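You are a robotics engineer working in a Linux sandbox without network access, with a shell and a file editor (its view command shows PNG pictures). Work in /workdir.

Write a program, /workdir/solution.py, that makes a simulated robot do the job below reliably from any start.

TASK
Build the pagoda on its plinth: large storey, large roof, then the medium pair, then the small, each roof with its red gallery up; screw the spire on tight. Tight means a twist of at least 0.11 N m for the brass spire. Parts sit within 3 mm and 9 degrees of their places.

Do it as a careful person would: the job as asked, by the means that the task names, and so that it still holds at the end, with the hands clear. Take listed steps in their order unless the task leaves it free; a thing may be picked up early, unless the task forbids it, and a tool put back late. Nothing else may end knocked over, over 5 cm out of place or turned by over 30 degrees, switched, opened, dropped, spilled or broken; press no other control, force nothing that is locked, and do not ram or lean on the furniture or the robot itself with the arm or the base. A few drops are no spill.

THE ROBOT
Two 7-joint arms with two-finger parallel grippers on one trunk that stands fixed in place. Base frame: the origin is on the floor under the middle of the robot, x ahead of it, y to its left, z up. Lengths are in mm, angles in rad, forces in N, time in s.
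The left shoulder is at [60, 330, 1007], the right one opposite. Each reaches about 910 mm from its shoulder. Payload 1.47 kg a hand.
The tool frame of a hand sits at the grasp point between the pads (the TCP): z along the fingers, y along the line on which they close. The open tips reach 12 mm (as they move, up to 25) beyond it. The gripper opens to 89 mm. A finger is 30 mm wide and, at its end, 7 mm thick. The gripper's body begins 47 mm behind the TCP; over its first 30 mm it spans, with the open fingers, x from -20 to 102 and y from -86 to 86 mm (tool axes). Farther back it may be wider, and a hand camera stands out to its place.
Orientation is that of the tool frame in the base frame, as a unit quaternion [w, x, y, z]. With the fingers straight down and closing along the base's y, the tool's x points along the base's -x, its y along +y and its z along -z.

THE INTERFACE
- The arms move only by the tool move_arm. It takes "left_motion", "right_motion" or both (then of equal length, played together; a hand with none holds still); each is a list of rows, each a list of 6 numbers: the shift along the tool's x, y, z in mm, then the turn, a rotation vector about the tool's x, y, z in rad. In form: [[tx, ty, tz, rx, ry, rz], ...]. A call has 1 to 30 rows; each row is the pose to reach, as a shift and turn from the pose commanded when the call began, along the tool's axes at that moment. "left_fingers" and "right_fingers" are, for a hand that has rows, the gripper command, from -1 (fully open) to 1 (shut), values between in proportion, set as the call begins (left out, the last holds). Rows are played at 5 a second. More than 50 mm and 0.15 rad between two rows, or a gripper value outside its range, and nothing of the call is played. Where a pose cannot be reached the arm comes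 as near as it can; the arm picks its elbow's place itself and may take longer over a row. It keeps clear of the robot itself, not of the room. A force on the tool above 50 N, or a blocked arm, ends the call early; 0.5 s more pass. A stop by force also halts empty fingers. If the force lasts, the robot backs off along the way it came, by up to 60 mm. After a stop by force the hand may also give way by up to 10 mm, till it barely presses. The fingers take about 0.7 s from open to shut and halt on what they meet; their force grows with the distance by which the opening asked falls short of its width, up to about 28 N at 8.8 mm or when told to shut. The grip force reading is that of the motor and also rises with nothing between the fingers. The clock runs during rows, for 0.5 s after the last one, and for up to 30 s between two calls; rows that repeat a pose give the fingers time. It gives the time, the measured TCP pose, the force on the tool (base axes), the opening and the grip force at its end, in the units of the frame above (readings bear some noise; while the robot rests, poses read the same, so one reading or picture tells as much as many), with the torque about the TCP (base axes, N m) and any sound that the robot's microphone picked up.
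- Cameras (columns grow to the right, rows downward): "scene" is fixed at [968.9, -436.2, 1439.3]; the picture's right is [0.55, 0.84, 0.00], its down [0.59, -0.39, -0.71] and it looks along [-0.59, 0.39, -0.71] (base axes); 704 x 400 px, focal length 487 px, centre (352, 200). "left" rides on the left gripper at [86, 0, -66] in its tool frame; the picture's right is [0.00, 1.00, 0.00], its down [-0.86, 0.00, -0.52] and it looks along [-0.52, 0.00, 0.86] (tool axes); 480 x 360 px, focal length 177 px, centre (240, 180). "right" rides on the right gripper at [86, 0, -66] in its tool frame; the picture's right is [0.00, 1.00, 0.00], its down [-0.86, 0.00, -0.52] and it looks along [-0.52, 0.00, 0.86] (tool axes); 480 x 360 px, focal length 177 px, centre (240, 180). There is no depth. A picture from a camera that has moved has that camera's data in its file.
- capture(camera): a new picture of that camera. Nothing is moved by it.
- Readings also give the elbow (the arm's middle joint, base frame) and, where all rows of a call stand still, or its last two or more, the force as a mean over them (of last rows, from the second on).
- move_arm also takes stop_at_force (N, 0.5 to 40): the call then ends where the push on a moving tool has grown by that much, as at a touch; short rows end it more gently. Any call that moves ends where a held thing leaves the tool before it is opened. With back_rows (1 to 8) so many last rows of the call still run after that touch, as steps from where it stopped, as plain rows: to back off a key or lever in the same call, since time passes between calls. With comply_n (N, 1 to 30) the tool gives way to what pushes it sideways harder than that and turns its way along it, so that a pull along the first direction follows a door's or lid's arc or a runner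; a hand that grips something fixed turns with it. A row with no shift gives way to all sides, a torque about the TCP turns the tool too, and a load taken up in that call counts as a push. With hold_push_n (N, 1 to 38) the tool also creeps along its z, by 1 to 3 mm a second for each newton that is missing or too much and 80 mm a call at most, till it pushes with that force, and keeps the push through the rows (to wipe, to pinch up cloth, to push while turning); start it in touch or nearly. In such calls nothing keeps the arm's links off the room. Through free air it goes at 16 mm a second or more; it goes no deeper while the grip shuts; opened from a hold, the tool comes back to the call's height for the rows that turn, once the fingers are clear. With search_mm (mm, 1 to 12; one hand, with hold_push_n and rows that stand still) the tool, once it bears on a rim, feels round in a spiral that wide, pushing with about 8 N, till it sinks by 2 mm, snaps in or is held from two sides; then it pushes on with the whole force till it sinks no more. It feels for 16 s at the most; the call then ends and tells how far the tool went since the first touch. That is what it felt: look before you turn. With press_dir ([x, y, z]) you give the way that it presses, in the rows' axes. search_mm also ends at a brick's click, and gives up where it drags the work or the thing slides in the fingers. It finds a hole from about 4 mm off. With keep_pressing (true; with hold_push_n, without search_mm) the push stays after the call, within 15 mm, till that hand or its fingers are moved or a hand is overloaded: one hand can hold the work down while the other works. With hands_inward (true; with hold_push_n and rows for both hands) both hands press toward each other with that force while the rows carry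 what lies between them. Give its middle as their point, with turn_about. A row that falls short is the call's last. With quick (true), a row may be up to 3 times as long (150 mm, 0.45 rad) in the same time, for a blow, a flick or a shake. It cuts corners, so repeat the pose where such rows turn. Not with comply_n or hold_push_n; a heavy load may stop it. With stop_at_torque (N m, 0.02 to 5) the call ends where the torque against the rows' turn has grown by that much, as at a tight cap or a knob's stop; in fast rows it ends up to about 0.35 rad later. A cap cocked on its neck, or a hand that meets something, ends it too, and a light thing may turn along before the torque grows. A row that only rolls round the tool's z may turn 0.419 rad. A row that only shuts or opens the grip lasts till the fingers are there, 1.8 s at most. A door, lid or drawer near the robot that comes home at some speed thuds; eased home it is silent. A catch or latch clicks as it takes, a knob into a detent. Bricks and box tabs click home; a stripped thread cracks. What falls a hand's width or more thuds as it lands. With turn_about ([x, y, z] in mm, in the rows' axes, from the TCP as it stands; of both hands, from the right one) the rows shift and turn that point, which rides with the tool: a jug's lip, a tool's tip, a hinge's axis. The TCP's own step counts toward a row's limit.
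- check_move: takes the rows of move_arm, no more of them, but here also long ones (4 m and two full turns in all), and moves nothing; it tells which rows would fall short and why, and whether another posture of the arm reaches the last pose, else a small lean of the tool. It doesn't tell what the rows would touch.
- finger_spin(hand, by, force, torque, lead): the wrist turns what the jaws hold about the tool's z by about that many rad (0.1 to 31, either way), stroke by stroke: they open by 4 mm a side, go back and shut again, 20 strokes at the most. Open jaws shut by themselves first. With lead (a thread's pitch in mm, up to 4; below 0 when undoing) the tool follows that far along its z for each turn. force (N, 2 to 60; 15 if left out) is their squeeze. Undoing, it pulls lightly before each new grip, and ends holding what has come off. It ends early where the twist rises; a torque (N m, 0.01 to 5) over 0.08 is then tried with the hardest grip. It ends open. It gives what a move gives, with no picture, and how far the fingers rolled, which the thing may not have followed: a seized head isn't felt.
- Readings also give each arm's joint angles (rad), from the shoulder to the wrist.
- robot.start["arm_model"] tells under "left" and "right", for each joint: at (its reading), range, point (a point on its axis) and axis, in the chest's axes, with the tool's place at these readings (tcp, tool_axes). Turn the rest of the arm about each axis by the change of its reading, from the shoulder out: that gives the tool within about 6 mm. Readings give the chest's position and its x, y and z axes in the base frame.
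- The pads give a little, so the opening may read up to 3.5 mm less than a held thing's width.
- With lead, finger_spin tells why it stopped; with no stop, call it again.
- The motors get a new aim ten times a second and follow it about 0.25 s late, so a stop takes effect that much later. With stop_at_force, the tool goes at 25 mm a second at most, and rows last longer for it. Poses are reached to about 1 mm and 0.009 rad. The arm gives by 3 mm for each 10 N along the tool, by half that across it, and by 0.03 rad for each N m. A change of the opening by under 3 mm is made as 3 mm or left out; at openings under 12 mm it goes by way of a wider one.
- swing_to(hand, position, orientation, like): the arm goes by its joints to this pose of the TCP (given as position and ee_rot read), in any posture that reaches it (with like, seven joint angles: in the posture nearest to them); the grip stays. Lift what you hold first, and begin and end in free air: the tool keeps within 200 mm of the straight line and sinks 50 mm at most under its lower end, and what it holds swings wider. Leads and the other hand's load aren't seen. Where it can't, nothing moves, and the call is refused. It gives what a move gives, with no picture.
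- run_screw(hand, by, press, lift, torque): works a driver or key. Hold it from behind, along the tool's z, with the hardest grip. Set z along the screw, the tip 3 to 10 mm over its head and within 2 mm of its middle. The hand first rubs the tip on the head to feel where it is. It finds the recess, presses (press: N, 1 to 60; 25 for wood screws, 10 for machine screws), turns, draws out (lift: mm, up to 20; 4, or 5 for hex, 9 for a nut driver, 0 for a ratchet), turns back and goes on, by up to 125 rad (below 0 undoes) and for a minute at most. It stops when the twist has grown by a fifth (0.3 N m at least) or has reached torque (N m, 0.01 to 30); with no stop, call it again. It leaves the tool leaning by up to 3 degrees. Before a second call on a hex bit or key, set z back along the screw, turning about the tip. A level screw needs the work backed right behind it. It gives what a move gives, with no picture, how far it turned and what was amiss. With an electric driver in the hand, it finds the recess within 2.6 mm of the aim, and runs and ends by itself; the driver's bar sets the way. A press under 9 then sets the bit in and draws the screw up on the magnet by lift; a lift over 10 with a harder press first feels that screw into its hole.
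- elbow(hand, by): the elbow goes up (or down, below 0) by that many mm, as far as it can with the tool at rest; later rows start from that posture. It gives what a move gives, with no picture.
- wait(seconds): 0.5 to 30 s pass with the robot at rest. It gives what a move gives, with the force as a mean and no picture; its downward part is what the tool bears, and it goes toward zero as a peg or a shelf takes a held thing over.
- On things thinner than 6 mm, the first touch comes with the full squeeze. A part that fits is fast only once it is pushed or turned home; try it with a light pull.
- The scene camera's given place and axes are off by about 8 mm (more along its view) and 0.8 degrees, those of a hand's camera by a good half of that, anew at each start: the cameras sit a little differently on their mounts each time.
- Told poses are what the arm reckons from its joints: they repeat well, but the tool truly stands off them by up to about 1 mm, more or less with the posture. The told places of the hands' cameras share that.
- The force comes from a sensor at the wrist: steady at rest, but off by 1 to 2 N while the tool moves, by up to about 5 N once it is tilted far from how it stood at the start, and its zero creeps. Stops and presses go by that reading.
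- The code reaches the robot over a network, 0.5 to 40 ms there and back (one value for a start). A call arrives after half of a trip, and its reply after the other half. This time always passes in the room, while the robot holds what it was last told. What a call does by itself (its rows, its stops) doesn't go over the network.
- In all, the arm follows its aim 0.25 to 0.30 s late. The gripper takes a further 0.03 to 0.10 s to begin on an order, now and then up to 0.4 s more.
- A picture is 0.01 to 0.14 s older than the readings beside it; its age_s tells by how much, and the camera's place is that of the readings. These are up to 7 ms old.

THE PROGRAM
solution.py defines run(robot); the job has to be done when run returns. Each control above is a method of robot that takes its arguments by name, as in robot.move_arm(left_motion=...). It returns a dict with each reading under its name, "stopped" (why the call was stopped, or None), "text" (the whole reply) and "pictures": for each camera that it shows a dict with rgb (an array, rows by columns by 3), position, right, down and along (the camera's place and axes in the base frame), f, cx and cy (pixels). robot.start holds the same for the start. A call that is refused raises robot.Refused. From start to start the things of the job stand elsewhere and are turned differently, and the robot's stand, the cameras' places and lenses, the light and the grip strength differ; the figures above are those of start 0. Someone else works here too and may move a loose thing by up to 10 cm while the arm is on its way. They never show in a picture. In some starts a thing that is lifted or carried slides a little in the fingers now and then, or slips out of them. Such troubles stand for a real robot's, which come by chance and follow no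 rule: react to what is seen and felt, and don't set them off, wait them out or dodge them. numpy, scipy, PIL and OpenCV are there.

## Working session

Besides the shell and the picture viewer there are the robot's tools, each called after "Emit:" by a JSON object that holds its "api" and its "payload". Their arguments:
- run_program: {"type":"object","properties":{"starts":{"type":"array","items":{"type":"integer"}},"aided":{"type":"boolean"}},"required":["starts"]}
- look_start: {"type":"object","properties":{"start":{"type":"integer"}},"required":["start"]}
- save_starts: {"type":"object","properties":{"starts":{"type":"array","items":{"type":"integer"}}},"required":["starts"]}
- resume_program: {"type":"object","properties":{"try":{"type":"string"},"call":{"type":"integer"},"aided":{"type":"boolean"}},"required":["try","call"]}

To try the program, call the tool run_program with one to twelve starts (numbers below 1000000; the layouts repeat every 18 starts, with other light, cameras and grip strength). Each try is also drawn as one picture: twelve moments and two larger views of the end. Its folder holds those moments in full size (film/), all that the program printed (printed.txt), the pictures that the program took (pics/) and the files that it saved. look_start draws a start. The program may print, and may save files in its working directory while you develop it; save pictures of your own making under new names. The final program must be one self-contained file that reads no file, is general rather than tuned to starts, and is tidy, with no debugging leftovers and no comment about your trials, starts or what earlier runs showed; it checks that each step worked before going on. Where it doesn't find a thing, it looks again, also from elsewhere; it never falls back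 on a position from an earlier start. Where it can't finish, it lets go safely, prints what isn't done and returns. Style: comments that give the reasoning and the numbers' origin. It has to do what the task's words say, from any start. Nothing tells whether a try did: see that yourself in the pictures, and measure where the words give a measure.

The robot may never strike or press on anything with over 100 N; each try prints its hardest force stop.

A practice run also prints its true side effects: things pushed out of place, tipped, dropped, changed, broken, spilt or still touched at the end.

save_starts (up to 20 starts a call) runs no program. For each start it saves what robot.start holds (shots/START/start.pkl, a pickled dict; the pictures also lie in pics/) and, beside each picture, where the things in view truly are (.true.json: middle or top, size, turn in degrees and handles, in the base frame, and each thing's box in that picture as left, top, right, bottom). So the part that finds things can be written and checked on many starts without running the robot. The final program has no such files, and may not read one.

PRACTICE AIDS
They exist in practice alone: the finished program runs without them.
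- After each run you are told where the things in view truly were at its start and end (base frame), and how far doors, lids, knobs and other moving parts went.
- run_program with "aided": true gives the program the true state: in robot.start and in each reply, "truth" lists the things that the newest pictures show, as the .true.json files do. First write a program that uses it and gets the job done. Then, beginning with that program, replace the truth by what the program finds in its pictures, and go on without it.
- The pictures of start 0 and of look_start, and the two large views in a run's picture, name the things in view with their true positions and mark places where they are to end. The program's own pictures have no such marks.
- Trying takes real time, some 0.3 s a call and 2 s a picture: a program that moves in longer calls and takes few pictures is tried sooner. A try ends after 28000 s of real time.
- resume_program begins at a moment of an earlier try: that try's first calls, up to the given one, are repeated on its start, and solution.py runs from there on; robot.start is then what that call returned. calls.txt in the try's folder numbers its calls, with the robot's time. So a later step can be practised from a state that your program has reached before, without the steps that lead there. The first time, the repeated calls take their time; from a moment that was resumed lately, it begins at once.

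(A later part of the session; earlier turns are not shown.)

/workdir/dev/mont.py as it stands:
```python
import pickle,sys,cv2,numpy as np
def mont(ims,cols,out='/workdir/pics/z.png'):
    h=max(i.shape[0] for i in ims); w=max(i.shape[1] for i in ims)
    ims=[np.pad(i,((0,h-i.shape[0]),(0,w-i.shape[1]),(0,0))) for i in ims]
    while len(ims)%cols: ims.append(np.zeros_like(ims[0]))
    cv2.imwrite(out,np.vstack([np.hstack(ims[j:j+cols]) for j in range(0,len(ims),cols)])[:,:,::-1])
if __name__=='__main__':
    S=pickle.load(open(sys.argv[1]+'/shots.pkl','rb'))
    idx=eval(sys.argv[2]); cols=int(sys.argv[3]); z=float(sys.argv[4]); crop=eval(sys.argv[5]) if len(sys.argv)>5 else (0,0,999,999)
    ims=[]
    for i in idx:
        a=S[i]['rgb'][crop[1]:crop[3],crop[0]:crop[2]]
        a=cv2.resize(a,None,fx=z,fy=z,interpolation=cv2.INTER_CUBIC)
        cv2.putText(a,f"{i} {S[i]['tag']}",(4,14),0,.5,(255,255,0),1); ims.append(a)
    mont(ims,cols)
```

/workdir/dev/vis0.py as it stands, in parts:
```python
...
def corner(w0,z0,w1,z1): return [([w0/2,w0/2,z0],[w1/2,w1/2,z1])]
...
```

```bash
mkdir -p /workdir/src && cd /workdir && cat > src/a_base.py <<'E'
"""Build the pagoda on its plinth and screw the spire on."""
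import math

import cv2
import numpy as np
from scipy.spatial.transform import Rotation

TABLE_Z = 760.0
POST_TOP = 185.0
X, Y, Z = np.eye(3)
DEG = math.pi / 180


def frame(position=(0, 0, 0), rotvec=(0, 0, 0)):
    """A pose as a 4 x 4 matrix."""
    pose = np.eye(4)
    pose[:3, :3] = cv2.Rodrigues(np.asarray(rotvec, float))[0]
    pose[:3, 3] = position
    return pose


def turn(rotvec):
    return frame(rotvec=rotvec)


def shifted(pose, by):
    """The pose, moved along the base axes."""
    return frame(by) @ pose


def apply(pose, points):
    return np.asarray(points, float) @ pose[:3, :3].T + pose[:3, 3]


def between(a, b):
    """Shift and rotation vector that lead from pose a to pose b, in a's axes."""
    step = np.linalg.inv(a) @ b
    return np.r_[step[:3, 3], Rotation.from_matrix(step[:3, :3]).as_rotvec()]


def norm(v):
    return np.linalg.norm(v, axis=-1)


def tool(heading, tilt):
    """Fingers down, then tilted to point along the heading; the camera trails."""
    return turn(heading * Z) @ turn((math.pi - tilt) * Y)


def tip_reach(opening):
    """How far the finger tips reach beyond the TCP: they swing on 55 mm links."""
    return math.sqrt(55 ** 2 - (opening / 2 - 8.7) ** 2) - 29.9


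class Trouble(Exception):
    """A step did not work out."""

E
cat > src/b_arm.py <<'E'

FULL_OPENING = 88.7


class Arm:
    """One arm: its readings, its kinematics and its moves."""

    def __init__(self, robot, side, readings):
        self.robot, self.side, self.readings = robot, side, readings
        model = robot.start["arm_model"][side]
        self.zero, self.limits, self.points, self.axes = (
            np.array(model[key], float) for key in ("at", "range", "point", "axis"))
        self.axes /= norm(self.axes)[:, None]
        self.tcp = frame(model["tcp"], Rotation.from_matrix(
            np.transpose(model["tool_axes"])).as_rotvec())
        self.chest = frame(robot.start["chest position"])
        self.shoulder = apply(self.chest, self.points[0])

    def read(self, name):
        return np.array(self.readings[f"{self.side}_{name}"], float)

    @property
    def pose(self):
        rotation = Rotation.from_quat(np.roll(self.read("ee_rot"), -1))
        return frame(self.read("position"), rotation.as_rotvec())

    @property
    def joints(self):
        return self.read("joint angles")

    @property
    def opening(self):
        return float(self.read("width"))

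    def call(self, control, **arguments):
        reply = getattr(self.robot, control)(**arguments)
        self.readings.update(reply)
        return reply

    def forward(self, joints):
        """Tool poses, joint places and joint axes for many postures at once."""
        pose = np.tile(self.chest, (len(joints), 1, 1))
        places, axes = [], []
        for point, axis, angle in zip(self.points, self.axes, (joints - self.zero).T):
            places.append(pose[:, :3, :3] @ point + pose[:, :3, 3])
            axes.append(pose[:, :3, :3] @ axis)
            step = np.tile(np.eye(4), (len(joints), 1, 1))
            step[:, :3, :3] = Rotation.from_rotvec(angle[:, None] * axis).as_matrix()
            step[:, :3, 3] = point - step[:, :3, :3] @ point
            pose = pose @ step
        return pose @ self.tcp, np.stack(places, 1), np.stack(axes, 1)

    def step_toward(self, joints, goals):
        """The least joint motion toward the goals, which is how the arm plays rows."""
        pose, places, axes = self.forward(joints)
        twist = goals[:, :3, :3] @ pose[:, :3, :3].transpose(0, 2, 1)
        error = np.c_[(goals - pose)[:, :3, 3] / 1000,
                      Rotation.from_matrix(twist).as_rotvec()]
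        lever = (pose[:, None, :3, 3] - places) / 1000
        columns = np.concatenate([np.cross(axes, lever), axes], 2)
        gram = columns.transpose(0, 2, 1) @ columns + 1e-4 * np.eye(6)
        change = (columns @ np.linalg.solve(gram, error[..., None]))[..., 0]
        change /= np.maximum(1, np.abs(change).max(1, keepdims=True) / 0.5)
        return joints + change, norm(error)

    def postures(self, goals, rng):
        """For each goal one elbow-up posture, from a random lean of the upper arm."""
        count = len(goals)
        sign = self.axes[0, 2]
        away = goals[:, :3, 3] - 200 * goals[:, :3, 2] - self.shoulder
        bearing = np.arctan2(away[:, 1], away[:, 0])
        joints = np.tile([0, 0, 0, 1.7, 0, 1.0, 0], (count, 1))
        joints[:, 1] = rng.uniform(-1.0, 1.0, count)
        joints[:, 2] = rng.uniform(-1.8, 1.8, count)
        joints[:, 0] = sign * bearing - joints[:, 2]
        pose, _, axes = self.forward(joints)
        joints[:, 6] = np.arctan2(
            (np.cross(pose[:, :3, 1], goals[:, :3, 1]) * axes[:, 6]).sum(1),
            (pose[:, :3, 1] * goals[:, :3, 1]).sum(1))
        for _ in range(14):
            joints, _ = self.step_toward(joints, goals)
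        return (joints + math.pi) % (2 * math.pi) - math.pi

    def move(self, *goals, step=35.0, rest=0, opening=None, **options):
        """Go straight from goal to goal, step mm a row; returns why it stopped early."""
        poses, last = [], self.pose
        for goal in goals:
            way = between(last, goal)
            rows = max(1, math.ceil(max(norm(way[:3]) / step, norm(way[3:]) / 0.12)))
            poses += [last @ frame(way[:3] * k / rows, way[3:] * k / rows)
                      for k in range(1, rows + 1)]
            last = goal
        poses += [last] * rest
        if opening is not None:
            options[self.side + "_fingers"] = float(np.clip(1 - 2 * opening / FULL_OPENING, -1, 1))
        for first in range(0, len(poses), 24):
            options[self.side + "_motion"] = [
                between(self.pose, pose).tolist() for pose in poses[first:first + 24]]
            stopped = self.call("move_arm", **options)["stopped"]
            if stopped:
                return stopped
        return None

    def set_fingers(self, opening):
        self.move(self.pose, opening=opening, rest=1)

    def swing(self, joints):
        pose = self.forward(joints[None])[0][0]
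        quaternion = np.roll(Rotation.from_matrix(pose[:3, :3]).as_quat(), 1)
        return self.call("swing_to", hand=self.side, position=pose[:3, 3].tolist(),
                         orientation=quaternion.tolist(), like=joints.tolist())["stopped"]

    def spheres(self, joints, opening):
        """Centres and radii of balls that cover fingers, hand and arm, in this order."""
        pose, places, axes = self.forward(joints)
        pad, tip = opening / 2, tip_reach(opening)
        hand = [(x, side * (pad + 4), tip - back, 5 + back / 8)
                for x in (-10, 0, 10) for side in (-1, 1) for back in (5, 20)]
        for side in (-1, 1):
            hand += [(0, side * (pad + 12), tip - 42, 17),
                     (0, side * (50 + pad / 2), -35 - pad * 0.7, 15), (0, side * 24, -76, 35)]
        hand += [(-44, 0, -99, 27), (93, 0, -78, 19)]
        hand += [(0, 0, z, 50) for z in (-120, -165, -210, -255)]
        hand = np.array(hand, float)
        centres = hand[:, :3] @ pose[:, :3, :3].transpose(0, 2, 1) + pose[:, None, :3, 3]
        elbow, wrist = places[:, 3], places[:, 5]
        back = axes[:, 4] * np.sign(((elbow - wrist) * axes[:, 4]).sum(1, keepdims=True))
        outward = axes[:, 5] * np.sign(self.shoulder[1])
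        links = [(0, 0, 48), (0, 62, 44), (50, 62, 44), (100, 50, 44), (150, 20, 48),
                 (200, 0, 50), (250, 0, 52), (300, 0, 55)]
        arm = [wrist + along * back + aside * outward for along, aside, _ in links] + [elbow]
        radii = np.r_[hand[:, 3], [radius for *_, radius in links], 85]
        return np.concatenate([centres, np.stack(arm, 1)], 1), radii

E
cat > src/d_plan.py <<'E'

FINGER_BALLS, HAND_BALLS = 12, 24


def gaps(centres, radii, boxes):
    """Distance of each ball from the nearest of the boxes (pose, half sizes)."""
    gap = np.full(centres.shape[:-1], 1e3)
    for pose, half in boxes:
        outside = np.abs((centres - pose[:3, 3]) @ pose[:3, :3]) - half
        gap = np.minimum(gap, norm(np.maximum(outside, 0)))
    return gap - radii


class Planner:
    """Chooses the arm, its posture and one of several routes for the tool."""

    def __init__(self, arms, corner):
        self.arms = arms
        self.rng = np.random.default_rng(0)
        self.loose, self.pagoda = [], []
        self.room = [(frame([corner[0] + 115, corner[1] - 262, 1000]), [48, 200, 1000]),
                     (frame([corner[0] + 620, corner[1] - 225, 460]), [400, 200, 460]),
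                     (frame([corner[0] + 620, corner[1] - 310, 650]), [400, 200, 650])]

    def strain(self, arm, joints, opening, at_pagoda=False):
        """0 for a posture with room to spare, 1 or more for one that is ruled out."""
        centres, radii = arm.spheres(joints, opening)
        links = slice(HAND_BALLS, None)
        things = gaps(centres, radii, self.loose + self.pagoda)
        near = gaps(centres, radii, self.loose) if at_pagoda else things
        other = next(one for one in self.arms if one is not arm)
        balls, sizes = other.spheres(other.joints[None], other.opening)
        body = slice(FINGER_BALLS, None)
        apart = norm(centres[:, body, None] - balls[0, body]) - radii[body, None] - sizes[body]
        margins = (  # value, least allowed, comfortable
            (gaps(centres, radii, self.room).min(1), 10, 60),
            (near[:, :FINGER_BALLS].min(1), 0.5, 6),
            (near[:, FINGER_BALLS:HAND_BALLS].min(1), 3, 15),
            (things[:, links].min(1), 20, 60),
            ((centres[:, links, 2] - radii[links]).min(1) - TABLE_Z, 60, 120),
            (apart.min((1, 2)), 30, 70),
            (np.minimum(joints - arm.limits[:, 0], arm.limits[:, 1] - joints).min(1), 0.08, 0.35),
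            (joints[:, 3], 0.62, 1.0))
        return np.max([np.maximum(0, (fine - value) / (fine - least))
                       for value, least, fine in margins], axis=0)

    def rate(self, arm, routes, opening, pagoda_from, tries):
        """Play each route from several postures; returns routes, postures and costs."""
        index = np.repeat(np.arange(len(routes)), tries)
        first = joints = arm.postures(routes[index, 0], self.rng)
        worst, travel = np.zeros((2, len(index)))
        for leg in range(routes.shape[1] - 1):
            ways = np.array([between(route[leg], route[leg + 1]) for route in routes])
            steps = 1 + int(max(norm(ways[:, :3]).max() / 25, norm(ways[:, 3:]).max() / 0.15))
            for share in np.arange(1, steps + 1) / steps:
                if not len(index):
                    return index, first, worst
                goals = np.array([route[leg] @ frame(way[:3] * share, way[3:] * share)
                                  for route, way in zip(routes, ways)])[index]
                before = joints
                for _ in range(3):
                    joints, error = arm.step_toward(joints, goals)
                change = np.abs(joints - before).max(1)
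                worst = np.maximum(worst, self.strain(arm, joints, opening, leg >= pagoda_from))
                keep = (worst < 1) & (error < 0.003) & (change < 0.45)
                index, first, joints, worst, travel = (
                    values[keep] for values in (index, first, joints, worst, travel + change))
        return index, first, 4 * worst ** 2 + 0.1 * travel

    def swing_path(self, arm, goal):
        """Postures that lead the empty hand to the goal posture through free air."""
        start = arm.joints
        ends = arm.forward(np.array([start, goal]))[0][:, 2, 3]
        allowed = max(1.0, self.strain(arm, start[None], arm.opening)[0] + 0.05)
        share = np.linspace(0, 1, 41)[:, None]
        best = None
        for spread in [0] + [0.25] * 25 + [0.6] * 40:
            bow = self.rng.normal(0, spread, 7)
            path = start + share * (goal - start) + np.sin(math.pi * share) * bow
            worst = self.strain(arm, path, arm.opening).max()
            lowest = arm.forward(path)[0][:, 2, 3].min()
            cost = 4 * worst ** 2 + 0.5 * norm(bow)
            if worst < allowed and lowest > min(ends.min(), TABLE_Z + POST_TOP + 45) - 10:
                if best is None or cost < best[0]:
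                    best = cost, path
                if cost < 0.5:
                    break
        return None if best is None else best[1]

    def swing(self, arm, goal):
        path = self.swing_path(arm, goal)
        if path is None:
            return False
        length = (np.abs(np.diff(path, axis=0)).sum(0) * [1, 1, 1, 1, 1, 1, 0.3]).max()
        stops = np.linspace(0, len(path) - 1, 2 + int(length / 0.5))[1:].astype(int)
        try:
            return not any(arm.swing(path[stop]) for stop in stops)
        except arm.robot.Refused as e:
            print('refused', e)  #DBG
            return False

    def begin(self, routes, penalties, opening, pagoda_from=99, arms=None, tries=20):
        """Bring the best arm to the start of the best route; returns both."""
        routes = np.array(routes)
        options = []
        for arm in arms or self.arms:
            index, first, cost = self.rate(arm, routes, opening, pagoda_from, tries)
            cost = cost + np.asarray(penalties)[index] + 0.06 * norm(first - arm.joints)
            cost += 1.0 if arm.side == "right" else 0.0
            options += [(cost[k], arm, index[k], first[k]) for k in np.argsort(cost)[:6]]
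        for cost, arm, choice, joints in sorted(options, key=lambda option: option[0]):
            print('  plan', arm.side, choice, round(cost, 2), joints.round(2))  #DBG
            if self.swing(arm, joints):
                return arm, choice
        raise Trouble("no arm has a clear way")

E
cat > dev/e2.py <<'E'
import pickle, time
PARTS=[('large pagoda storey',52,32,52,13),('large pagoda roof',92,23,48,13.5),('medium pagoda storey',44,28,44,11),('medium pagoda roof',80,23,40,13.5),('small pagoda storey',36,25,36,9),('small pagoda roof',68,23,28,13.5)]
class E:
    def __init__(s,robot):
        s.r=robot; s.rd=dict(robot.start); s.L,s.R=s.arms=[Arm(robot,h,s.rd) for h in('left','right')]
        s.T={t['name']:t for t in robot.start.get('truth',[])}; s.shots=[]
    def shot(s,cam,tag=''):
        o=s.r.capture(camera=cam); s.T.update({t['name']:t for t in o['truth']})
        s.shots.append(dict(o['pictures'][cam],cam=cam,tag=tag,st={k:v for k,v in s.rd.items() if k not in('pictures','arm_model','text','truth')},truth=dict(s.T)))
        pickle.dump(s.shots,open('shots.pkl','wb'))
    def say(s,a,tag): print(tag,s.rd['t'],a.read('position'),'F',a.read('contact_force'),'T',a.read('torque'),'w',a.opening,a.read('grip_force'),s.rd['stopped'] or '',[l for l in s.rd['text'].split('\n') if not l.startswith(('left_','right_','t:','chest','left joints','right joints'))] or '')
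    def P(s,n): t=s.T[n]; return frame(t['centre'][:2]+[760],t['yaw']*DEG*Z)
    def box(s,n): t=s.T[n]; return (frame(t['centre'],t['yaw']*DEG*Z),np.array(t['size'])/2)
def run(robot):
    e=E(robot); L,R=e.arms
    e.shot('scene'); b=e.T['paperback book']['centre']; corner=[b[0]-327,b[1]-375]
    pl=Planner(e.arms,corner)
    p=R.pose; R.move(frame([260,p[1,3],1080])@tool(0,0),frame([260,-230,1080])@tool(60*DEG,0)); print(R.joints)
    top=760+19.
    for i,(n,w,h,g,low) in enumerate(PARTS):
        B=e.P('pagoda plinth'); P=e.P(n)
        pl.loose=[e.box(m[0]) for m in PARTS[i+1:]]; pl.pagoda=[(B,[6,6,185]),(B,[46,46,top-760])]
        tilt=(32 if i==0 else 30 if i<3 else [0,15,25][i-3])*DEG
        ext=tip_reach(g); fwd=14 if i==0 else 11 if i<3 else ext*math.sin(tilt)-(0 if tilt==0 else 5)
        G=frame([-fwd,0,low+ext*math.cos(tilt)+15*math.sin(tilt)])@tool(0,tilt)
        routes=[]
        for k in range(4):
            for m in range(4):
                a=P@turn(k*90*DEG*Z)@G; b=B@turn(m*90*DEG*Z)@G
                routes.append([shifted(a,210*Z),a,shifted(a,210*Z),shifted(b,205*Z),shifted(b,(top-760)*Z)])
        t0=time.process_time(); arm,c=pl.begin(routes,[0]*16,g+16,3); rt=routes[c]; print('cpu',time.process_time()-t0)
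        arm.move(shifted(rt[1],100*Z),opening=g+16); e.shot(arm.side,n+' far')
        arm.move(shifted(rt[1],35*Z)); e.shot(arm.side,n+' near')
        P=e.P(n); a=min([P@turn(k*90*DEG*Z)@G for k in range(4)],key=lambda a:norm(between(a,rt[1])[3:]))
        arm.move(shifted(a,35*Z)); arm.move(a,stop_at_force=6); e.say(arm,'down')
        arm.set_fingers(0); e.say(arm,'grip'); e.shot(arm.side,'gripped')
        arm.move(shifted(a,20*Z),step=8); arm.move(shifted(a,210*Z),rt[3]); e.say(arm,'carried')
        B=e.P('pagoda plinth')@turn(c%4*90*DEG*Z)
        for sy in(-30,30):
            arm.move(B@frame([w/2+5,sy,205])@G); e.shot(arm.side,'look')
        print(e.T[n])
        arm.move(B@frame([0,0,200])@G,B@frame([0,0,188])@G,step=20); arm.move(B@frame([0,0,188])@G); e.shot(arm.side,'over')
        for z in (175,165,150,120,top-760+10,top-760-6):
            st=arm.move(B@frame([0,0,z])@G,stop_at_force=4,step=4); e.say(arm,f'  ins {z}')
            if st: break
        e.shot(arm.side,'in'); arm.set_fingers(g+14); e.say(arm,'open'); arm.move(rt[3]); e.shot(arm.side,'after'); print(e.T[n],e.T['pagoda plinth'])
        top=e.T[n]['foot_top_z'][1]
E
sed -i 's/for z in (175,165,150,120,top-760+10,top-760-6):/for z in [v for v in (175,165,150,120) if v>top-750]+[top-760+6,top-760-6]:/' dev/e2.py
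cat src/a_base.py src/b_arm.py src/d_plan.py dev/e2.py > solution.py
```

```text
(no output)
```

Emit:
{"api": "run_program", "payload": {"starts": [5], "aided": true}}

```text
start 5: the program crashed; ended at 0 s after 1 calls; force stops 0; side effects: none; picture: runs/004_start5/film.png
truly, at the start (base frame, mm): pagoda plinth middle [578.0, 150.0, 853.0], turned 2.0 degrees; large pagoda storey middle [556.0, 42.0, 776.0], turned -41.0 degrees; large pagoda roof middle [453.0, 185.0, 772.0], turned -169.0 degrees; medium pagoda storey middle [592.0, 275.0, 774.0], turned -158.0 degrees; medium pagoda roof middle [576.0, -76.0, 772.0], turned -179.0 degrees; small pagoda storey middle [462.0, 87.0, 772.0], turned -2.0 degrees; small pagoda roof middle [544.0, 374.0, 772.0], turned 174.0 degrees; brass spire middle [391.0, 309.0, 769.0], turned -155.0 degrees; new paperback middle [708.0, 192.0, 782.0], turned -97.0 degrees
truly, at the end (base frame, mm): pagoda plinth middle [578.0, 150.0, 853.0], turned 2.0 degrees; large pagoda storey middle [556.0, 42.0, 776.0], turned -41.0 degrees; large pagoda roof middle [453.0, 185.0, 772.0], turned -169.0 degrees; medium pagoda storey middle [592.0, 275.0, 774.0], turned -158.0 degrees; medium pagoda roof middle [576.0, -76.0, 772.0], turned -179.0 degrees; small pagoda storey middle [462.0, 87.0, 772.0], turned -2.0 degrees; small pagoda roof middle [544.0, 374.0, 772.0], turned 174.0 degrees; brass spire middle [391.0, 309.0, 769.0], turned -155.0 degrees; new paperback middle [708.0, 192.0, 782.0], turned -97.0 degrees
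Traceback (most recent call last):
  File "solution.py", line 323, in run
    e.shot('scene'); b=e.T['paperback book']['centre']; corner=[b[0]-327,b[1]-375]
                       ~~~^^^^^^^^^^^^^^^^^^
KeyError: 'paperback book'
```

```bash
cd /workdir && sed -i "s/b=e.T\['paperback book'\]\['centre'\]; corner=\[b\[0\]-327,b\[1\]-375\]/b=e.T['new paperback']['centre']; corner=[b[0]-330,b[1]-377]/" dev/e2.py && cat src/a_base.py src/b_arm.py src/d_plan.py dev/e2.py > solution.py
```

```text
(no output)
```

Emit:
{"api": "run_program", "payload": {"starts": [5], "aided": true}}

```text
start 5: the program ran to its end; ended at 181 s after 168 calls; force stops 0; side effects: none; picture: runs/005_start5/film.png
truly, at the start (base frame, mm): pagoda plinth middle [578.0, 150.0, 853.0], turned 2.0 degrees; large pagoda storey middle [556.0, 42.0, 776.0], turned -41.0 degrees; large pagoda roof middle [453.0, 185.0, 772.0], turned -169.0 degrees; medium pagoda storey middle [592.0, 275.0, 774.0], turned -158.0 degrees; medium pagoda roof middle [576.0, -76.0, 772.0], turned -179.0 degrees; small pagoda storey middle [462.0, 87.0, 772.0], turned -2.0 degrees; small pagoda roof middle [544.0, 374.0, 772.0], turned 174.0 degrees; brass spire middle [391.0, 309.0, 769.0], turned -155.0 degrees; new paperback middle [708.0, 192.0, 782.0], turned -97.0 degrees
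truly, at the end (base frame, mm): pagoda plinth middle [578.0, 149.0, 853.0], turned 2.0 degrees; large pagoda storey middle [578.0, 149.0, 798.0], turned 2.0 degrees; large pagoda roof middle [578.0, 149.0, 825.0], turned -177.0 degrees; medium pagoda storey middle [578.0, 149.0, 851.0], turned -177.0 degrees; medium pagoda roof middle [578.0, 149.0, 876.0], turned -176.0 degrees; small pagoda storey middle [578.0, 149.0, 900.0], turned 3.0 degrees; small pagoda roof middle [578.0, 149.0, 924.0], turned -178.0 degrees; brass spire middle [391.0, 309.0, 769.0], turned -155.0 degrees; new paperback middle [708.0, 192.0, 782.0], turned -97.0 degrees; paperback book middle [705.0, 190.0, 768.0], turned -84.0 degrees; cassette middle [695.0, 20.0, 764.0], turned -100.0 degrees; disc player play key middle [825.0, 35.0, 801.0], slid to -0.0 (shut 0.0, open 2.0); recipe card middle [695.0, 360.0, 761.0], turned -86.0 degrees; disc player skip key middle [825.0, 6.0, 801.0], slid to -0.0 (shut 0.0, open 2.0); disc player open catch middle [850.0, 30.0, 807.0], slid to -0.0 (shut 0.0, open 6.0); right bench drawer middle [589.0, 185.0, 645.0], slid to 0.0 (shut 0.0, open 320.0)
truly, parts that move: disc player play key slides from 0 (shut) to 2 (open) mm: -0 at the start, -0 to -0 on the way, -0 at the end; disc player skip key slides from 0 (shut) to 2 (open) mm: -0 at the start, -0 to -0 on the way, -0 at the end; right bench drawer slides from 0 (shut) to 320 (open) mm: 0 at the start, 0 to 0 on the way, 0 at the end; disc player open catch slides from 0 (shut) to 6 (open) mm: -0 at the start, -0 to -0 on the way, -0 at the end; eject key slides from 0 (shut) to 8 (open) mm: -0 at the start, -0 to -0 on the way, -0 at the end; radio volume dial turns from 0 (shut) to 270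 (open) degrees: 0 at the start, 0 to 0 on the way, 0 at the end; radio rewind key slides from 0 (shut) to 2 (open) mm: -0 at the start, -0 to -0 on the way, -0 at the end
 946.4] F [-0.4 -0.6 -0.3] T [ 0.13 -0.06 -0.01] w 35.9 22.7  
  ins 134.0 150.7 [578.  147.8 930.6] F [-0.2 -0.5 -0.1] T [ 0.06 -0.03  0.  ] w 35.9 23.1  
  ins 122.0 152.0 [578.  147.4 924.6] F [-0.4 -0.8  0.4] T [ 0.09 -0.04  0.  ] w 35.9 23.0 stopped in row 4 (left hand): the force on the tool changed by as much as was asked; the commanded pose now lies on the row's line, as far along as the tool got ["stopped in row 4 (left hand): the force on the tool changed by as much as was asked; the commanded pose now lies on the row's line, as far along as the tool got"]
open 153.6 [578.  147.5 924.6] F [-0.3 -0.7  0.1] T [ 0.09 -0.04  0.01] w 49.9 0.1  
{'name': 'small pagoda storey', 'centre': [578.0, 149.0, 900.0], 'size': [36.0, 36.0, 25.0], 'yaw': 3.0, 'tilt': 0, 'foot_top_z': [888.0, 913.0]} {'name': 'pagoda plinth', 'centre': [578.0, 149.0, 853.0], 'size': [88.0, 88.0, 185.0], 'yaw': 2.0, 'tilt': 0, 'foot_top_z': [760.0, 945.0]}
  plan left 13 0.22 [ 0.04  0.01  0.07  1.95 -0.47  1.22 -1.39]
cpu 0.527037881
down 163.2 [543.3 368.6 801.8] F [-0.5 -0.7  0.4] T [ 0.06 -0.06 -0.02] w 43.9 0.0  
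grip 164.4 [543.3 368.7 801.8] F [-0.4 -0.6  0.3] T [ 0.06 -0.07 -0.01] w 28.1 22.3  
carried 168.7 [ 576.8  143.7 1008.4] F [-0.6 -0.6  0.1] T [ 0.03 -0.09 -0.04] w 28.1 22.9  
{'name': 'small pagoda roof', 'centre': [547.0, 185.0, 978.0], 'size': [68.0, 68.0, 23.0], 'yaw': -178.0, 'tilt': 0, 'foot_top_z': [966.0, 990.0]}
  ins 175 175.7 [578.3 143.5 977.1] F [-0.3 -0.6  0. ] T [ 0.06 -0.06 -0.02] w 28.1 23.2  
  ins 165 176.9 [579.  143.9 967.6] F [-1.1  0.3  0.6] T [ 0.06 -0.05 -0.03] w 28.1 22.9  
  ins 159.0 177.8 [577.4 143.9 961.3] F [ 0.2  1.  -0.1] T [ 0.12 -0.06  0.  ] w 28.1 23.0  
  ins 147.0 179.1 [578.1 144.2 954.6] F [-0.2  0.8  0.6] T [ 0.15 -0.1  -0.04] w 28.1 22.6 stopped in row 3 (left hand): the force on the tool changed by as much as was asked; the commanded pose now lies on the row's line, as far along as the tool got ["stopped in row 3 (left hand): the force on the tool changed by as much as was asked; the commanded pose now lies on the row's line, as far along as the tool got"]
open 180.3 [578.  142.4 954.8] F [-0.5 -0.8  0.4] T [ 0.07 -0.09 -0.03] w 42.1 0.1  
{'name': 'small pagoda roof', 'centre': [578.0, 149.0, 924.0], 'size': [68.0, 68.0, 23.0], 'yaw': -178.0, 'tilt': 0, 'foot_top_z': [913.0, 936.0]} {'name': 'pagoda plinth', 'centre': [578.0, 149.0, 853.0], 'size': [88.0, 88.0, 185.0], 'yaw': 2.0, 'tilt': 0, 'foot_top_z': [760.0, 945.0]}
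```

```bash
cd /workdir && sed -e 's/stopped in row.*changed by as much.*/FSTOP/' -e "s/'size.*'yaw'/yaw/" runs/005_start5/printed.txt | cut -c1-150 | head -58; python3 dev/mont.py runs/005_start5 "[2,4,6,7,10,12,14,15,26,28,44,46]" 4 1.5 "(110,30,370,300)"; tail -3 runs/005_start5/calls.txt
```

```text
[ 1.475 -1.105 -0.492  2.368 -0.447  1.798 -3.06 ]
  plan left 5 0.27 [ 1.08  0.33 -0.39  1.6  -0.46  1.26 -1.42]
cpu 0.46865431399999996
down 13.8 [546.8  31.4 800.3] F [-0.1 -1.   0. ] T [ 0.14 -0.04  0.02] w 68.1 0.0  
grip 15.5 [546.8  31.5 800.2] F [ 0.  -0.9 -0.1] T [ 0.13 -0.05  0.01] w 52.0 23.1  
carried 20.0 [ 579.6  136.  1005.2] F [-0.5 -0.5 -0.4] T [ 0.04 -0.08 -0.03] w 52.0 22.4  
{'name': 'large pagoda storey', 'centre': [547.0, 180.0, 980.0], yaw: 2.0, 'tilt': 0, 'foot_top_z': [964.0, 996.0]}
  ins 175 25.4 [578.6 136.2 974. ] F [-0.2 -0.6 -0.8] T [ 0.08 -0.04 -0.01] w 52.0 23.0  
  ins 165 26.5 [578.  136.3 965.4] F [-0.2 -0.7 -0.4] T [ 0.06 -0.06 -0.02] w 52.0 22.6  
  ins 150 27.9 [578.6 136.  950.2] F [-0.1 -0.7 -0.4] T [ 0.05 -0.03  0.  ] w 52.0 23.1  
  ins 120 30.0 [578.7 135.8 919.5] F [-0.8 -0.3  0.1] T [ 0.06 -0.05 -0.01] w 52.0 23.0  
  ins 25.0 35.4 [578.3 136.4 825.3] F [-0.7 -0.8  0. ] T [ 0.03 -0.08 -0.04] w 52.0 22.8  
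  ins 13.0 36.6 [578.7 136.3 822.1] F [-0.6 -0.5  0.2] T [ 0.05 -0.05 -0.03] w 52.0 23.3 FSTOP
open 38.1 [578.7 136.3 822.1] F [-0.4 -0.5 -0.1] T [ 0.06 -0.09 -0.03] w 66.0 0.0  
{'name': 'large pagoda storey', 'centre': [578.0, 150.0, 798.0], yaw: 2.0, 'tilt': 0, 'foot_top_z': [760.0, 945.0]}
  plan left 13 0.25 [ 0.97  0.11 -0.4   1.81 -0.33  1.6  -0.77]
cpu 0.63050488
down 47.8 [454.4 174.7 800.8] F [-0.5 -0.5  0.1] T [ 0.02 -0.09 -0.02] w 63.2 0.0  
grip 48.9 [454.2 175.  800.7] F [-0.1 -0.6  0.3] T [ 0.07 -0.04  0.  ] w 48.1 22.3  
carried 52.8 [ 578.6  139.4 1005. ] F [-0.3 -0.2 -0.8] T [ 0.03 -0.06 -0.02] w 48.1 22.9  
{'name': 'large pagoda roof', 'centre': [546.0, 199.0, 976.0], yaw: -178.0, 'tilt': 1, 'foot_top_z': [964.0, 988.0]}
  ins 175 58.3 [577.9 138.8 975.5] F [-0.5 -0.7 -0.5] T [ 0.08 -0.07 -0.03] w 48.1 23.0  
  ins 165 59.6 [578.5 139.5 965.9] F [-1.1  0.7 -0.3] T [ 0.09 -0.04 -0.04] w 48.1 22.6  
  ins 150 60.9 [578.1 138.8 951. ] F [-0.8  1.   0. ] T [ 0.08 -0.03  0.  ] w 48.1 22.5  
  ins 120 63.1 [578.5 139.6 921. ] F [-1.   1.4  0.7] T [ 0.06 -0.06 -0.02] w 48.1 22.8  
  ins 60.0 66.8 [578.3 139.6 861.1] F [0.5 2.3 0.5] T [ 0.12 -0.03 -0.01] w 48.1 22.3  
  ins 48.0 68.0 [578.2 139.3 857. ] F [-0.9  0.2 -0.6] T [ 0.08 -0.07 -0.02] w 48.1 22.8 FSTOP
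open 69.1 [578.4 138.9 857.2] F [-0.1 -0.5 -0.2] T [ 0.06 -0.03  0.  ] w 61.9 0.0  
{'name': 'large pagoda roof', 'centre': [578.0, 149.0, 825.0], yaw: 2.0, 'tilt': 0, 'foot_top_z': [760.0, 945.0]}
  plan left 7 0.31 [ 0.02  0.06 -0.13  1.95  0.59  1.06  1.57]
cpu 0.450266093
down 80.8 [588.2 285.2 798.9] F [ 0.  -0.2 -0.2] T [ 0.03 -0.01 -0.02] w 59.3 0.0  
grip 82.5 [588.2 285.2 799. ] F [ 0.  -0.2 -0.4] T [ 0.02 -0.03 -0.02] w 43.9 23.2  
carried 86.4 [ 578.2  158.6 1003.3] F [-0.1 -0.2 -0.5] T [ 0.   -0.02  0.  ] w 43.9 22.5  
{'name': 'medium pagoda storey', 'centre': [610.0, 123.0, 979.0], yaw: -178.0, 'tilt': 0, 'foot_top_z': [965.0, 993.0]}
  ins 175 91.7 [578.1 160.2 974.5] F [-0.1  0.  -0.3] T [ 0.   -0.01  0.  ] w 43.9 23.1  
  ins 165 92.9 [577.3 160.  963.7] F [ 0.   0.4 -0.4] T [-0.02 -0.02  0.01] w 43.9 22.6  
  ins 150 94.2 [577.3 160.  948.9] F [ 0.1  0.1 -0.3] T [ 0.03  0.01 -0.01] w 43.9 22.3  
  ins 120 96.4 [577.9 160.  919.2] F [-0.2  0.4 -0.4] T [-0.03 -0.03  0.  ] w 43.9 22.7  
  ins 83.0 98.9 [577.5 160.2 881.1] F [ 0.   0.3 -0.3] T [-0.03 -0.02 -0.01] w 43.9 22.9  
  ins 71.0 100.1 [577.8 160.4 875.7] F [-0.1  0.4  0.4] T [-0.01 -0.02 -0.01] w 43.9 22.5 FSTOP
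open 101.3 [577.9 160.4 875.7] F [ 0.   0.  -0.1] T [-0.01  0.   -0.02] w 58.0 0.0  
{'name': 'medium pagoda storey', 'centre': [578.0, 149.0, 851.0], yaw: 2.0, 'tilt': 0, 'foot_top_z': [760.0, 945.0]}
  plan left 2 0.79 [ 0.65  0.74  0.03  0.87 -0.02  1.54  0.69]
cpu 0.7526273789999998
down 113.3 [575.6 -75.7 797.5] F [-0.2 -0.4  0.3] T [ 0.07 -0.03  0.01] w 54.9 0.1  
grip 114.7 [575.7 -75.8 797.4] F [ 0.  -0.3  0.1] T [0.03 0.   0.  ] w 40.0 23.0  
carried 119.2 [ 576.2  149.2 1001.2] F [-0.6 -0.6 -0.6] T [ 0.09 -0.08  0.  ] w 40.0 23.4  
{'name': 'medium pagoda roof', 'centre': [535.0, 118.0, 976.0], yaw: -178.0, 'tilt': 0, 'foot_top_z': [964.0, 988.0]}
  ins 175 124.7 [577.6 149.4 971.7] F [-0.3 -0.4 -0.3] T [ 0.07 -0.04  0.01] w 40.0 22.7  
  ins 165 126.3 [577.4 148.9 964.7] F [-1.8 -0.3  0.5] T [0.05 0.04 0.01] w 40.0 22.7 FSTOP
open 127.5 [578.  148.8 965. ] F [-0.2 -0.4  0.1] T [ 0.06 -0.03  0.01] w 54.1 0.2  
{'name': 'medium pagoda roof', 'centre': [578.0, 150.0, 876.0], yaw: 2.0, 'tilt': 0, 'foot_top_z': [760.0, 945.0]}
  plan left 5 0.23 [ 0.21  0.11  0.46  1.8  -0.26  1.41 -0.87]
cpu 0.6477620760000002
down 136.3 [461.5  85.2 796.7] F [-0.3 -0.6  0.3] T [ 0.07 -0.04  0.  ] w 51.2 0.1  
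grip 137.4 [461.2  85.1 796.6] F [-0.2 -0.5  0.2] T [ 0.06 -0.03  0.01] w 35.9 23.1  
carried 141.3 [ 578.5  146.8 1001. ] F [-0.1 -0.6 -0.1] T [ 0.07 -0.02  0.01] w 35.9 22.8  
166 180.3 s move_arm
167 181.3 s move_arm
168 181.3 s capture
```

View /workdir/pics/z.png

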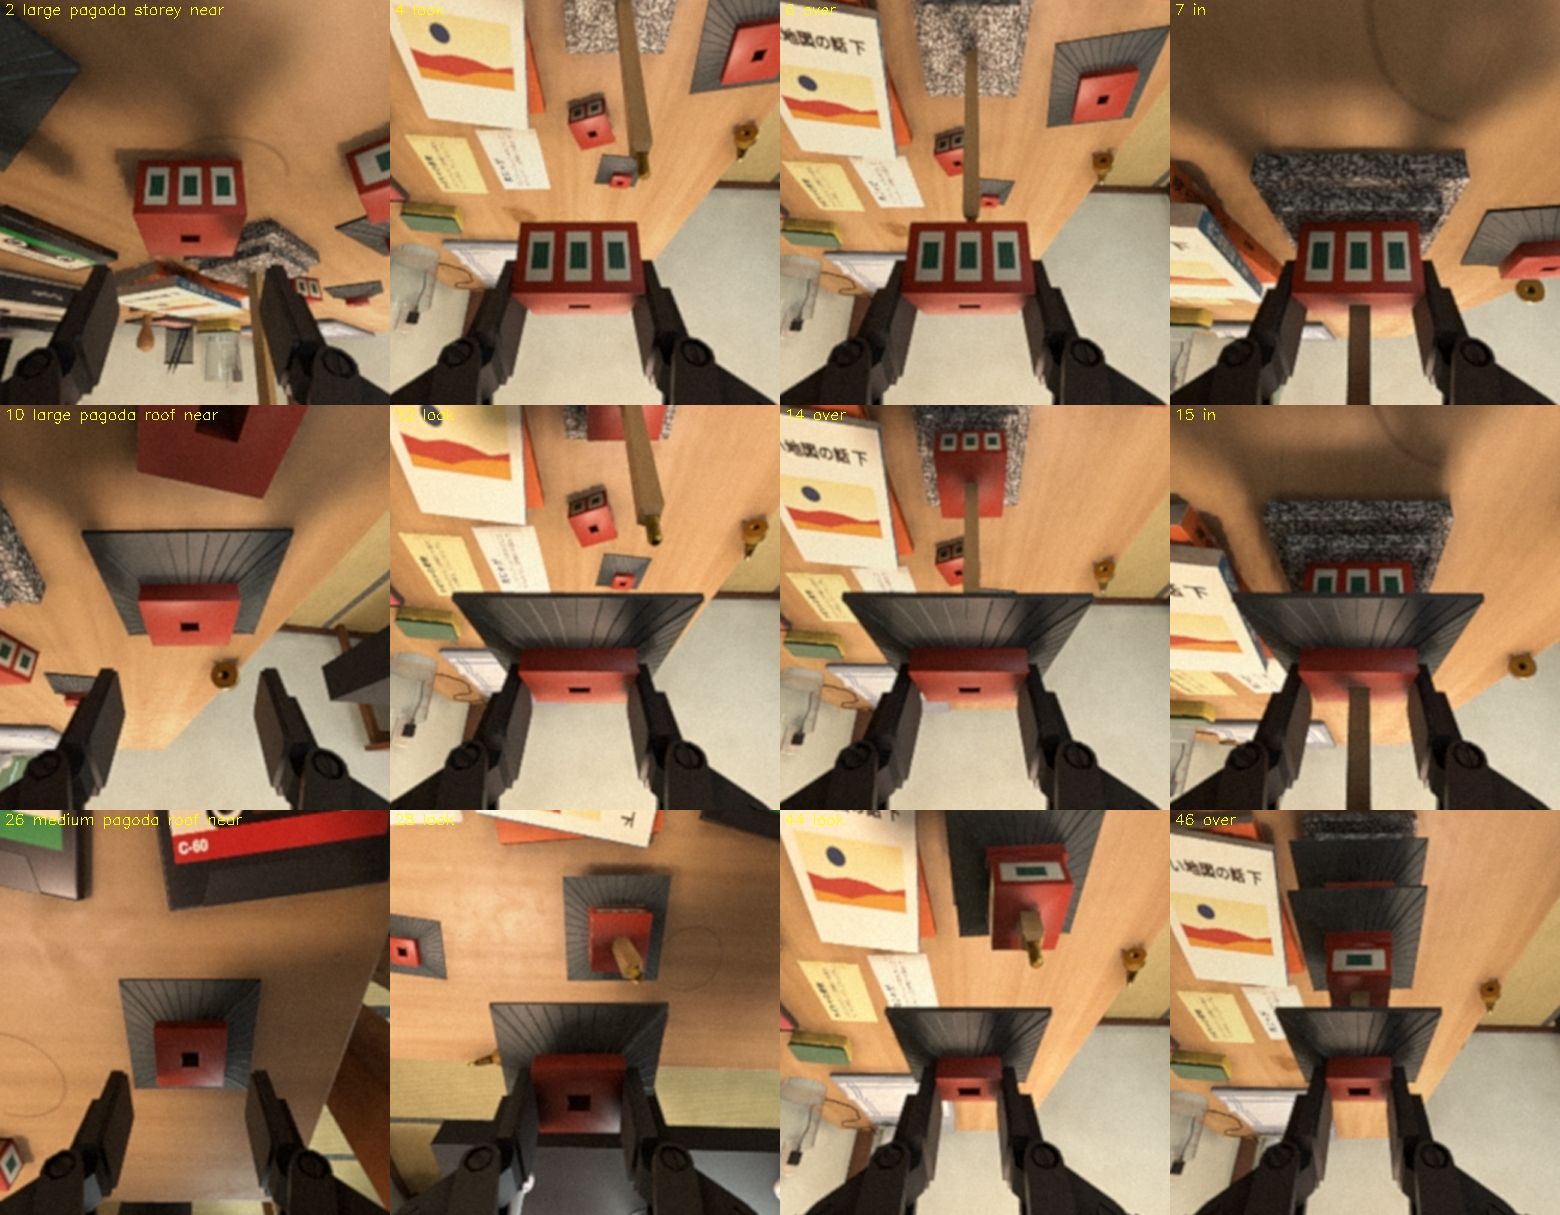

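```bash
cd /workdir
python3 - <<'E'
import pickle
s=open('dev/e2.py').read()
am=pickle.load(open('shots/5/start.pkl','rb'))['arm_model']
open('dev/ebase.py','w').write(s[:s.index('def run')].replace("s.r=robot;","robot.start.setdefault('arm_model',AM); s.r=robot;").replace("s.rd['stopped'] or '',","")+f"AM={am!r}\n")
E
cat > dev/e3.py <<'E'
def run(robot):
    print('arm_model' in robot.start)
    e=E(robot); L,R=e.arms
    e.shot('scene'); b=e.T['new paperback']['centre']; corner=[b[0]-330,b[1]-377]
    pl=Planner(e.arms,corner); B=e.P('pagoda plinth'); pl.pagoda=[(B,[6,6,185]),(B,[40,40,160])]
    t=e.T['brass spire']; d=(t['yaw']-90)*DEG
    S=frame(t['centre'][:2]+[760],d*Z)@frame([-34.6,0,12.6],98*DEG*Y)
    routes=[]; Gs=[]
    for k in range(2):
        a=frame(t['centre'][:2]+[760],d*Z)@frame([-34.6+12,0,2.5+25])@tool(k*math.pi,0)
        G=np.linalg.inv(S)@a
        for m in range(12):
            b=B@turn(m*30*DEG*Z)@G; Gs.append(G)
            routes.append([shifted(a,210*Z),a,shifted(a,210*Z),shifted(b,225*Z),shifted(b,182*Z)])
    arm,c=pl.begin(routes,[0]*24,42,3); rt=routes[c]; G=Gs[c]; a=rt[1]
    arm.move(shifted(a,100*Z),opening=42); e.shot(arm.side,'far')
    arm.move(shifted(a,35*Z)); e.shot(arm.side,'near')
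    arm.move(a,stop_at_force=6); e.say(arm,'down')
    arm.set_fingers(0); e.say(arm,'grip'); e.shot(arm.side,'gripped')
    arm.move(shifted(a,20*Z),step=8); arm.move(shifted(a,210*Z),rt[3]); e.say(arm,'carried')
    B=B@turn(c%12*30*DEG*Z)
    for sy in(-25,25):
        arm.move(B@frame([0,sy,200])@G); e.shot(arm.side,'look')
    arm.move(B@frame([0,0,200])@G,B@frame([0,0,189])@G,step=20); arm.move(B@frame([0,0,189])@G); e.shot(arm.side,'over'); print(e.T['brass spire']); e.say(arm,'over')
    err=np.r_[np.array(e.T['brass spire']['centre'][:2])-B[:2,3],0]; B=shifted(B,-err)
    arm.move(B@frame([0,0,189])@G)
    arm.move(B@frame([0,0,174])@G,stop_at_force=3,step=1); e.say(arm,'on'); e.shot(arm.side,'on'); print(e.T['brass spire'])
    arm.set_fingers(42); e.say(arm,'open'); e.shot(arm.side,'open'); print(e.T['brass spire'])
    arm.move(arm.pose@frame([0,0,-50]));e.shot(arm.side,'back'); print(e.T['brass spire'])
    robot.wait(seconds=10); e.shot('scene'); print(e.T['brass spire'])
E
cat src/a_base.py src/b_arm.py src/d_plan.py dev/ebase.py dev/e3.py > solution.py
```

```text
(no output)
```

Emit:
{"api": "resume_program", "payload": {"try": "005_start5", "call": 167, "aided": true}}

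```text
start 5: the program ran to its end; ended at 221 s after 30 calls; force stops 0; side effects: none; picture: runs/006_start5/film.png
truly, at the start (base frame, mm): pagoda plinth middle [578.0, 150.0, 853.0], turned 2.0 degrees; large pagoda storey middle [556.0, 42.0, 776.0], turned -41.0 degrees; large pagoda roof middle [453.0, 185.0, 772.0], turned -169.0 degrees; medium pagoda storey middle [592.0, 275.0, 774.0], turned -158.0 degrees; medium pagoda roof middle [576.0, -76.0, 772.0], turned -179.0 degrees; small pagoda storey middle [462.0, 87.0, 772.0], turned -2.0 degrees; small pagoda roof middle [544.0, 374.0, 772.0], turned 174.0 degrees; brass spire middle [391.0, 309.0, 769.0], turned -155.0 degrees; new paperback middle [708.0, 192.0, 782.0], turned -97.0 degrees
truly, at the end (base frame, mm): pagoda plinth middle [578.0, 149.0, 853.0], turned 2.0 degrees; large pagoda storey middle [578.0, 149.0, 798.0], turned 2.0 degrees; large pagoda roof middle [578.0, 149.0, 825.0], turned -177.0 degrees; medium pagoda storey middle [578.0, 149.0, 851.0], turned -177.0 degrees; medium pagoda roof middle [578.0, 149.0, 876.0], turned -176.0 degrees; small pagoda storey middle [578.0, 149.0, 900.0], turned 2.0 degrees; small pagoda roof middle [578.0, 149.0, 924.0], turned -178.0 degrees; brass spire middle [578.0, 149.0, 975.0], turned 6.0 degrees; new paperback middle [708.0, 192.0, 782.0], turned -97.0 degrees; paperback book middle [705.0, 190.0, 768.0], turned -84.0 degrees; recipe card middle [695.0, 360.0, 761.0], turned -86.0 degrees; cassette middle [695.0, 20.0, 764.0], turned -100.0 degrees; right bench drawer middle [589.0, 185.0, 645.0], slid to 0.0 (shut 0.0, open 320.0); rubber stamp middle [850.0, 260.0, 799.0], turned -90.0 degrees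; recipe card middle [795.0, 375.0, 761.0], turned -93.0 degrees; disc player play key middle [825.0, 35.0, 801.0], slid to -0.0 (shut 0.0, open 2.0)
truly, parts that move: disc player play key slides from 0 (shut) to 2 (open) mm: -0 at the start, -0 to -0 on the way, -0 at the end; disc player skip key slides from 0 (shut) to 2 (open) mm: -0 at the start, -0 to -0 on the way, -0 at the end; right bench drawer slides from 0 (shut) to 320 (open) mm: 0 at the start, 0 to 0 on the way, 0 at the end; disc player open catch slides from 0 (shut) to 6 (open) mm: -0 at the start, -0 to -0 on the way, -0 at the end; eject key slides from 0 (shut) to 8 (open) mm: -0 at the start, -0 to -0 on the way, -0 at the end; radio volume dial turns from 0 (shut) to 270 (open) degrees: 0 at the start, 0 to 0 on the way, 0 at the end; radio rewind key slides from 0 (shut) to 2 (open) mm: -0 at the start, -0 to -0 on the way, -0 at the end
True
  plan left 9 0.45 [ 0.1  -0.45  0.02  2.39  0.01  1.21 -1.02]
down 191.1 [401.  288.7 788.3] F [-0.1 -0.3  0.4] T [ 0.04 -0.02  0.  ] w 42.1 0.0 
grip 192.2 [401.  288.7 788.3] F [-0.2 -0.4  0.4] T [ 0.08 -0.04 -0.01] w 26.0 22.9 
carried 201.3 [576.8 164.7 994.2] F [ 0.   0.  -0.6] T [ 0.   -0.11 -0.04] w 26.0 23.0 
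{'name': 'brass spire', 'centre': [578.0, 149.0, 985.0], 'size': [26.0, 25.0, 70.0], 'yaw': 3.0, 'tilt': 2, 'foot_top_z': [950.0, 1020.0]}
over 205.0 [577.6 165.5 959.2] F [ 0.1 -0.1 -0.7] T [-0.02 -0.11 -0.03] w 26.0 23.2 
on 208.5 [577.5 165.  950.7] F [0.1 0.3 0.9] T [-0.01 -0.13 -0.04] w 26.0 23.1 ["stopped in row 11 (left hand): the force on the tool changed by as much as was asked; the commanded pose now lies on the row's line, as far along as the tool got"]
{'name': 'brass spire', 'centre': [579.0, 149.0, 977.0], 'size': [26.0, 25.0, 70.0], 'yaw': 4.0, 'tilt': 2, 'foot_top_z': [941.0, 1012.0]}
open 209.7 [576.7 165.8 950.8] F [0.  0.  0.3] T [ 0.01 -0.13 -0.02] w 42.1 0.1 
{'name': 'brass spire', 'centre': [578.0, 149.0, 975.0], 'size': [26.0, 25.0, 70.0], 'yaw': 6.0, 'tilt': 0, 'foot_top_z': [940.0, 1010.0]}
{'name': 'brass spire', 'centre': [578.0, 149.0, 975.0], 'size': [26.0, 25.0, 70.0], 'yaw': 6.0, 'tilt': 0, 'foot_top_z': [940.0, 1010.0]}
{'name': 'brass spire', 'centre': [578.0, 149.0, 975.0], 'size': [26.0, 25.0, 70.0], 'yaw': 6.0, 'tilt': 0, 'foot_top_z': [940.0, 1010.0]}
```

```bash
cd /workdir && tail -4 runs/006_start5/calls.txt; cat > dev/e4.py <<'E'
def run(robot):
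    e=E(robot); L,R=e.arms
    e.shot('scene'); corner=[378,-185]
    pl=Planner(e.arms,corner); B=frame([578,149,760],2*DEG*Z); pl.pagoda=[(B,[8,8,250]),(B,[40,40,160])]
    L.move(shifted(L.pose,110*Z))
    routes=[]
    for m in range(12):
        a=B@frame([0,0,184+25])@tool(m*30*DEG,0); routes.append([shifted(a,90*Z),a,a@turn(1.5*Z)])
    arm,c=pl.begin(routes,[0]*12,42,0); a=routes[c][1]
    def tr(): e.shot(arm.side,'spin'); print('   ',[(e.T[n]['centre'],e.T[n]['yaw'],e.T[n]['tilt']) for n in('brass spire','pagoda plinth','small pagoda roof')],arm.joints[6])
    tr(); arm.move(shifted(a,30*Z)); tr(); arm.move(a,stop_at_force=3,step=4); tr(); e.say(arm,'down')
    for i in range(7):
        o=arm.call('finger_spin',hand=arm.side,by=6.28,lead=1.0); e.say(arm,'spin'); tr()
        if i==0: print([k for k in o if not k.startswith(('left_','right_'))])
        if 'no stop' not in o['text'] and i>3: break
E
cat src/a_base.py src/b_arm.py src/d_plan.py dev/ebase.py dev/e4.py > solution.py
```

```text
194 210.8 s move_arm
195 210.8 s capture
196 221.3 s wait
197 221.3 s capture
```

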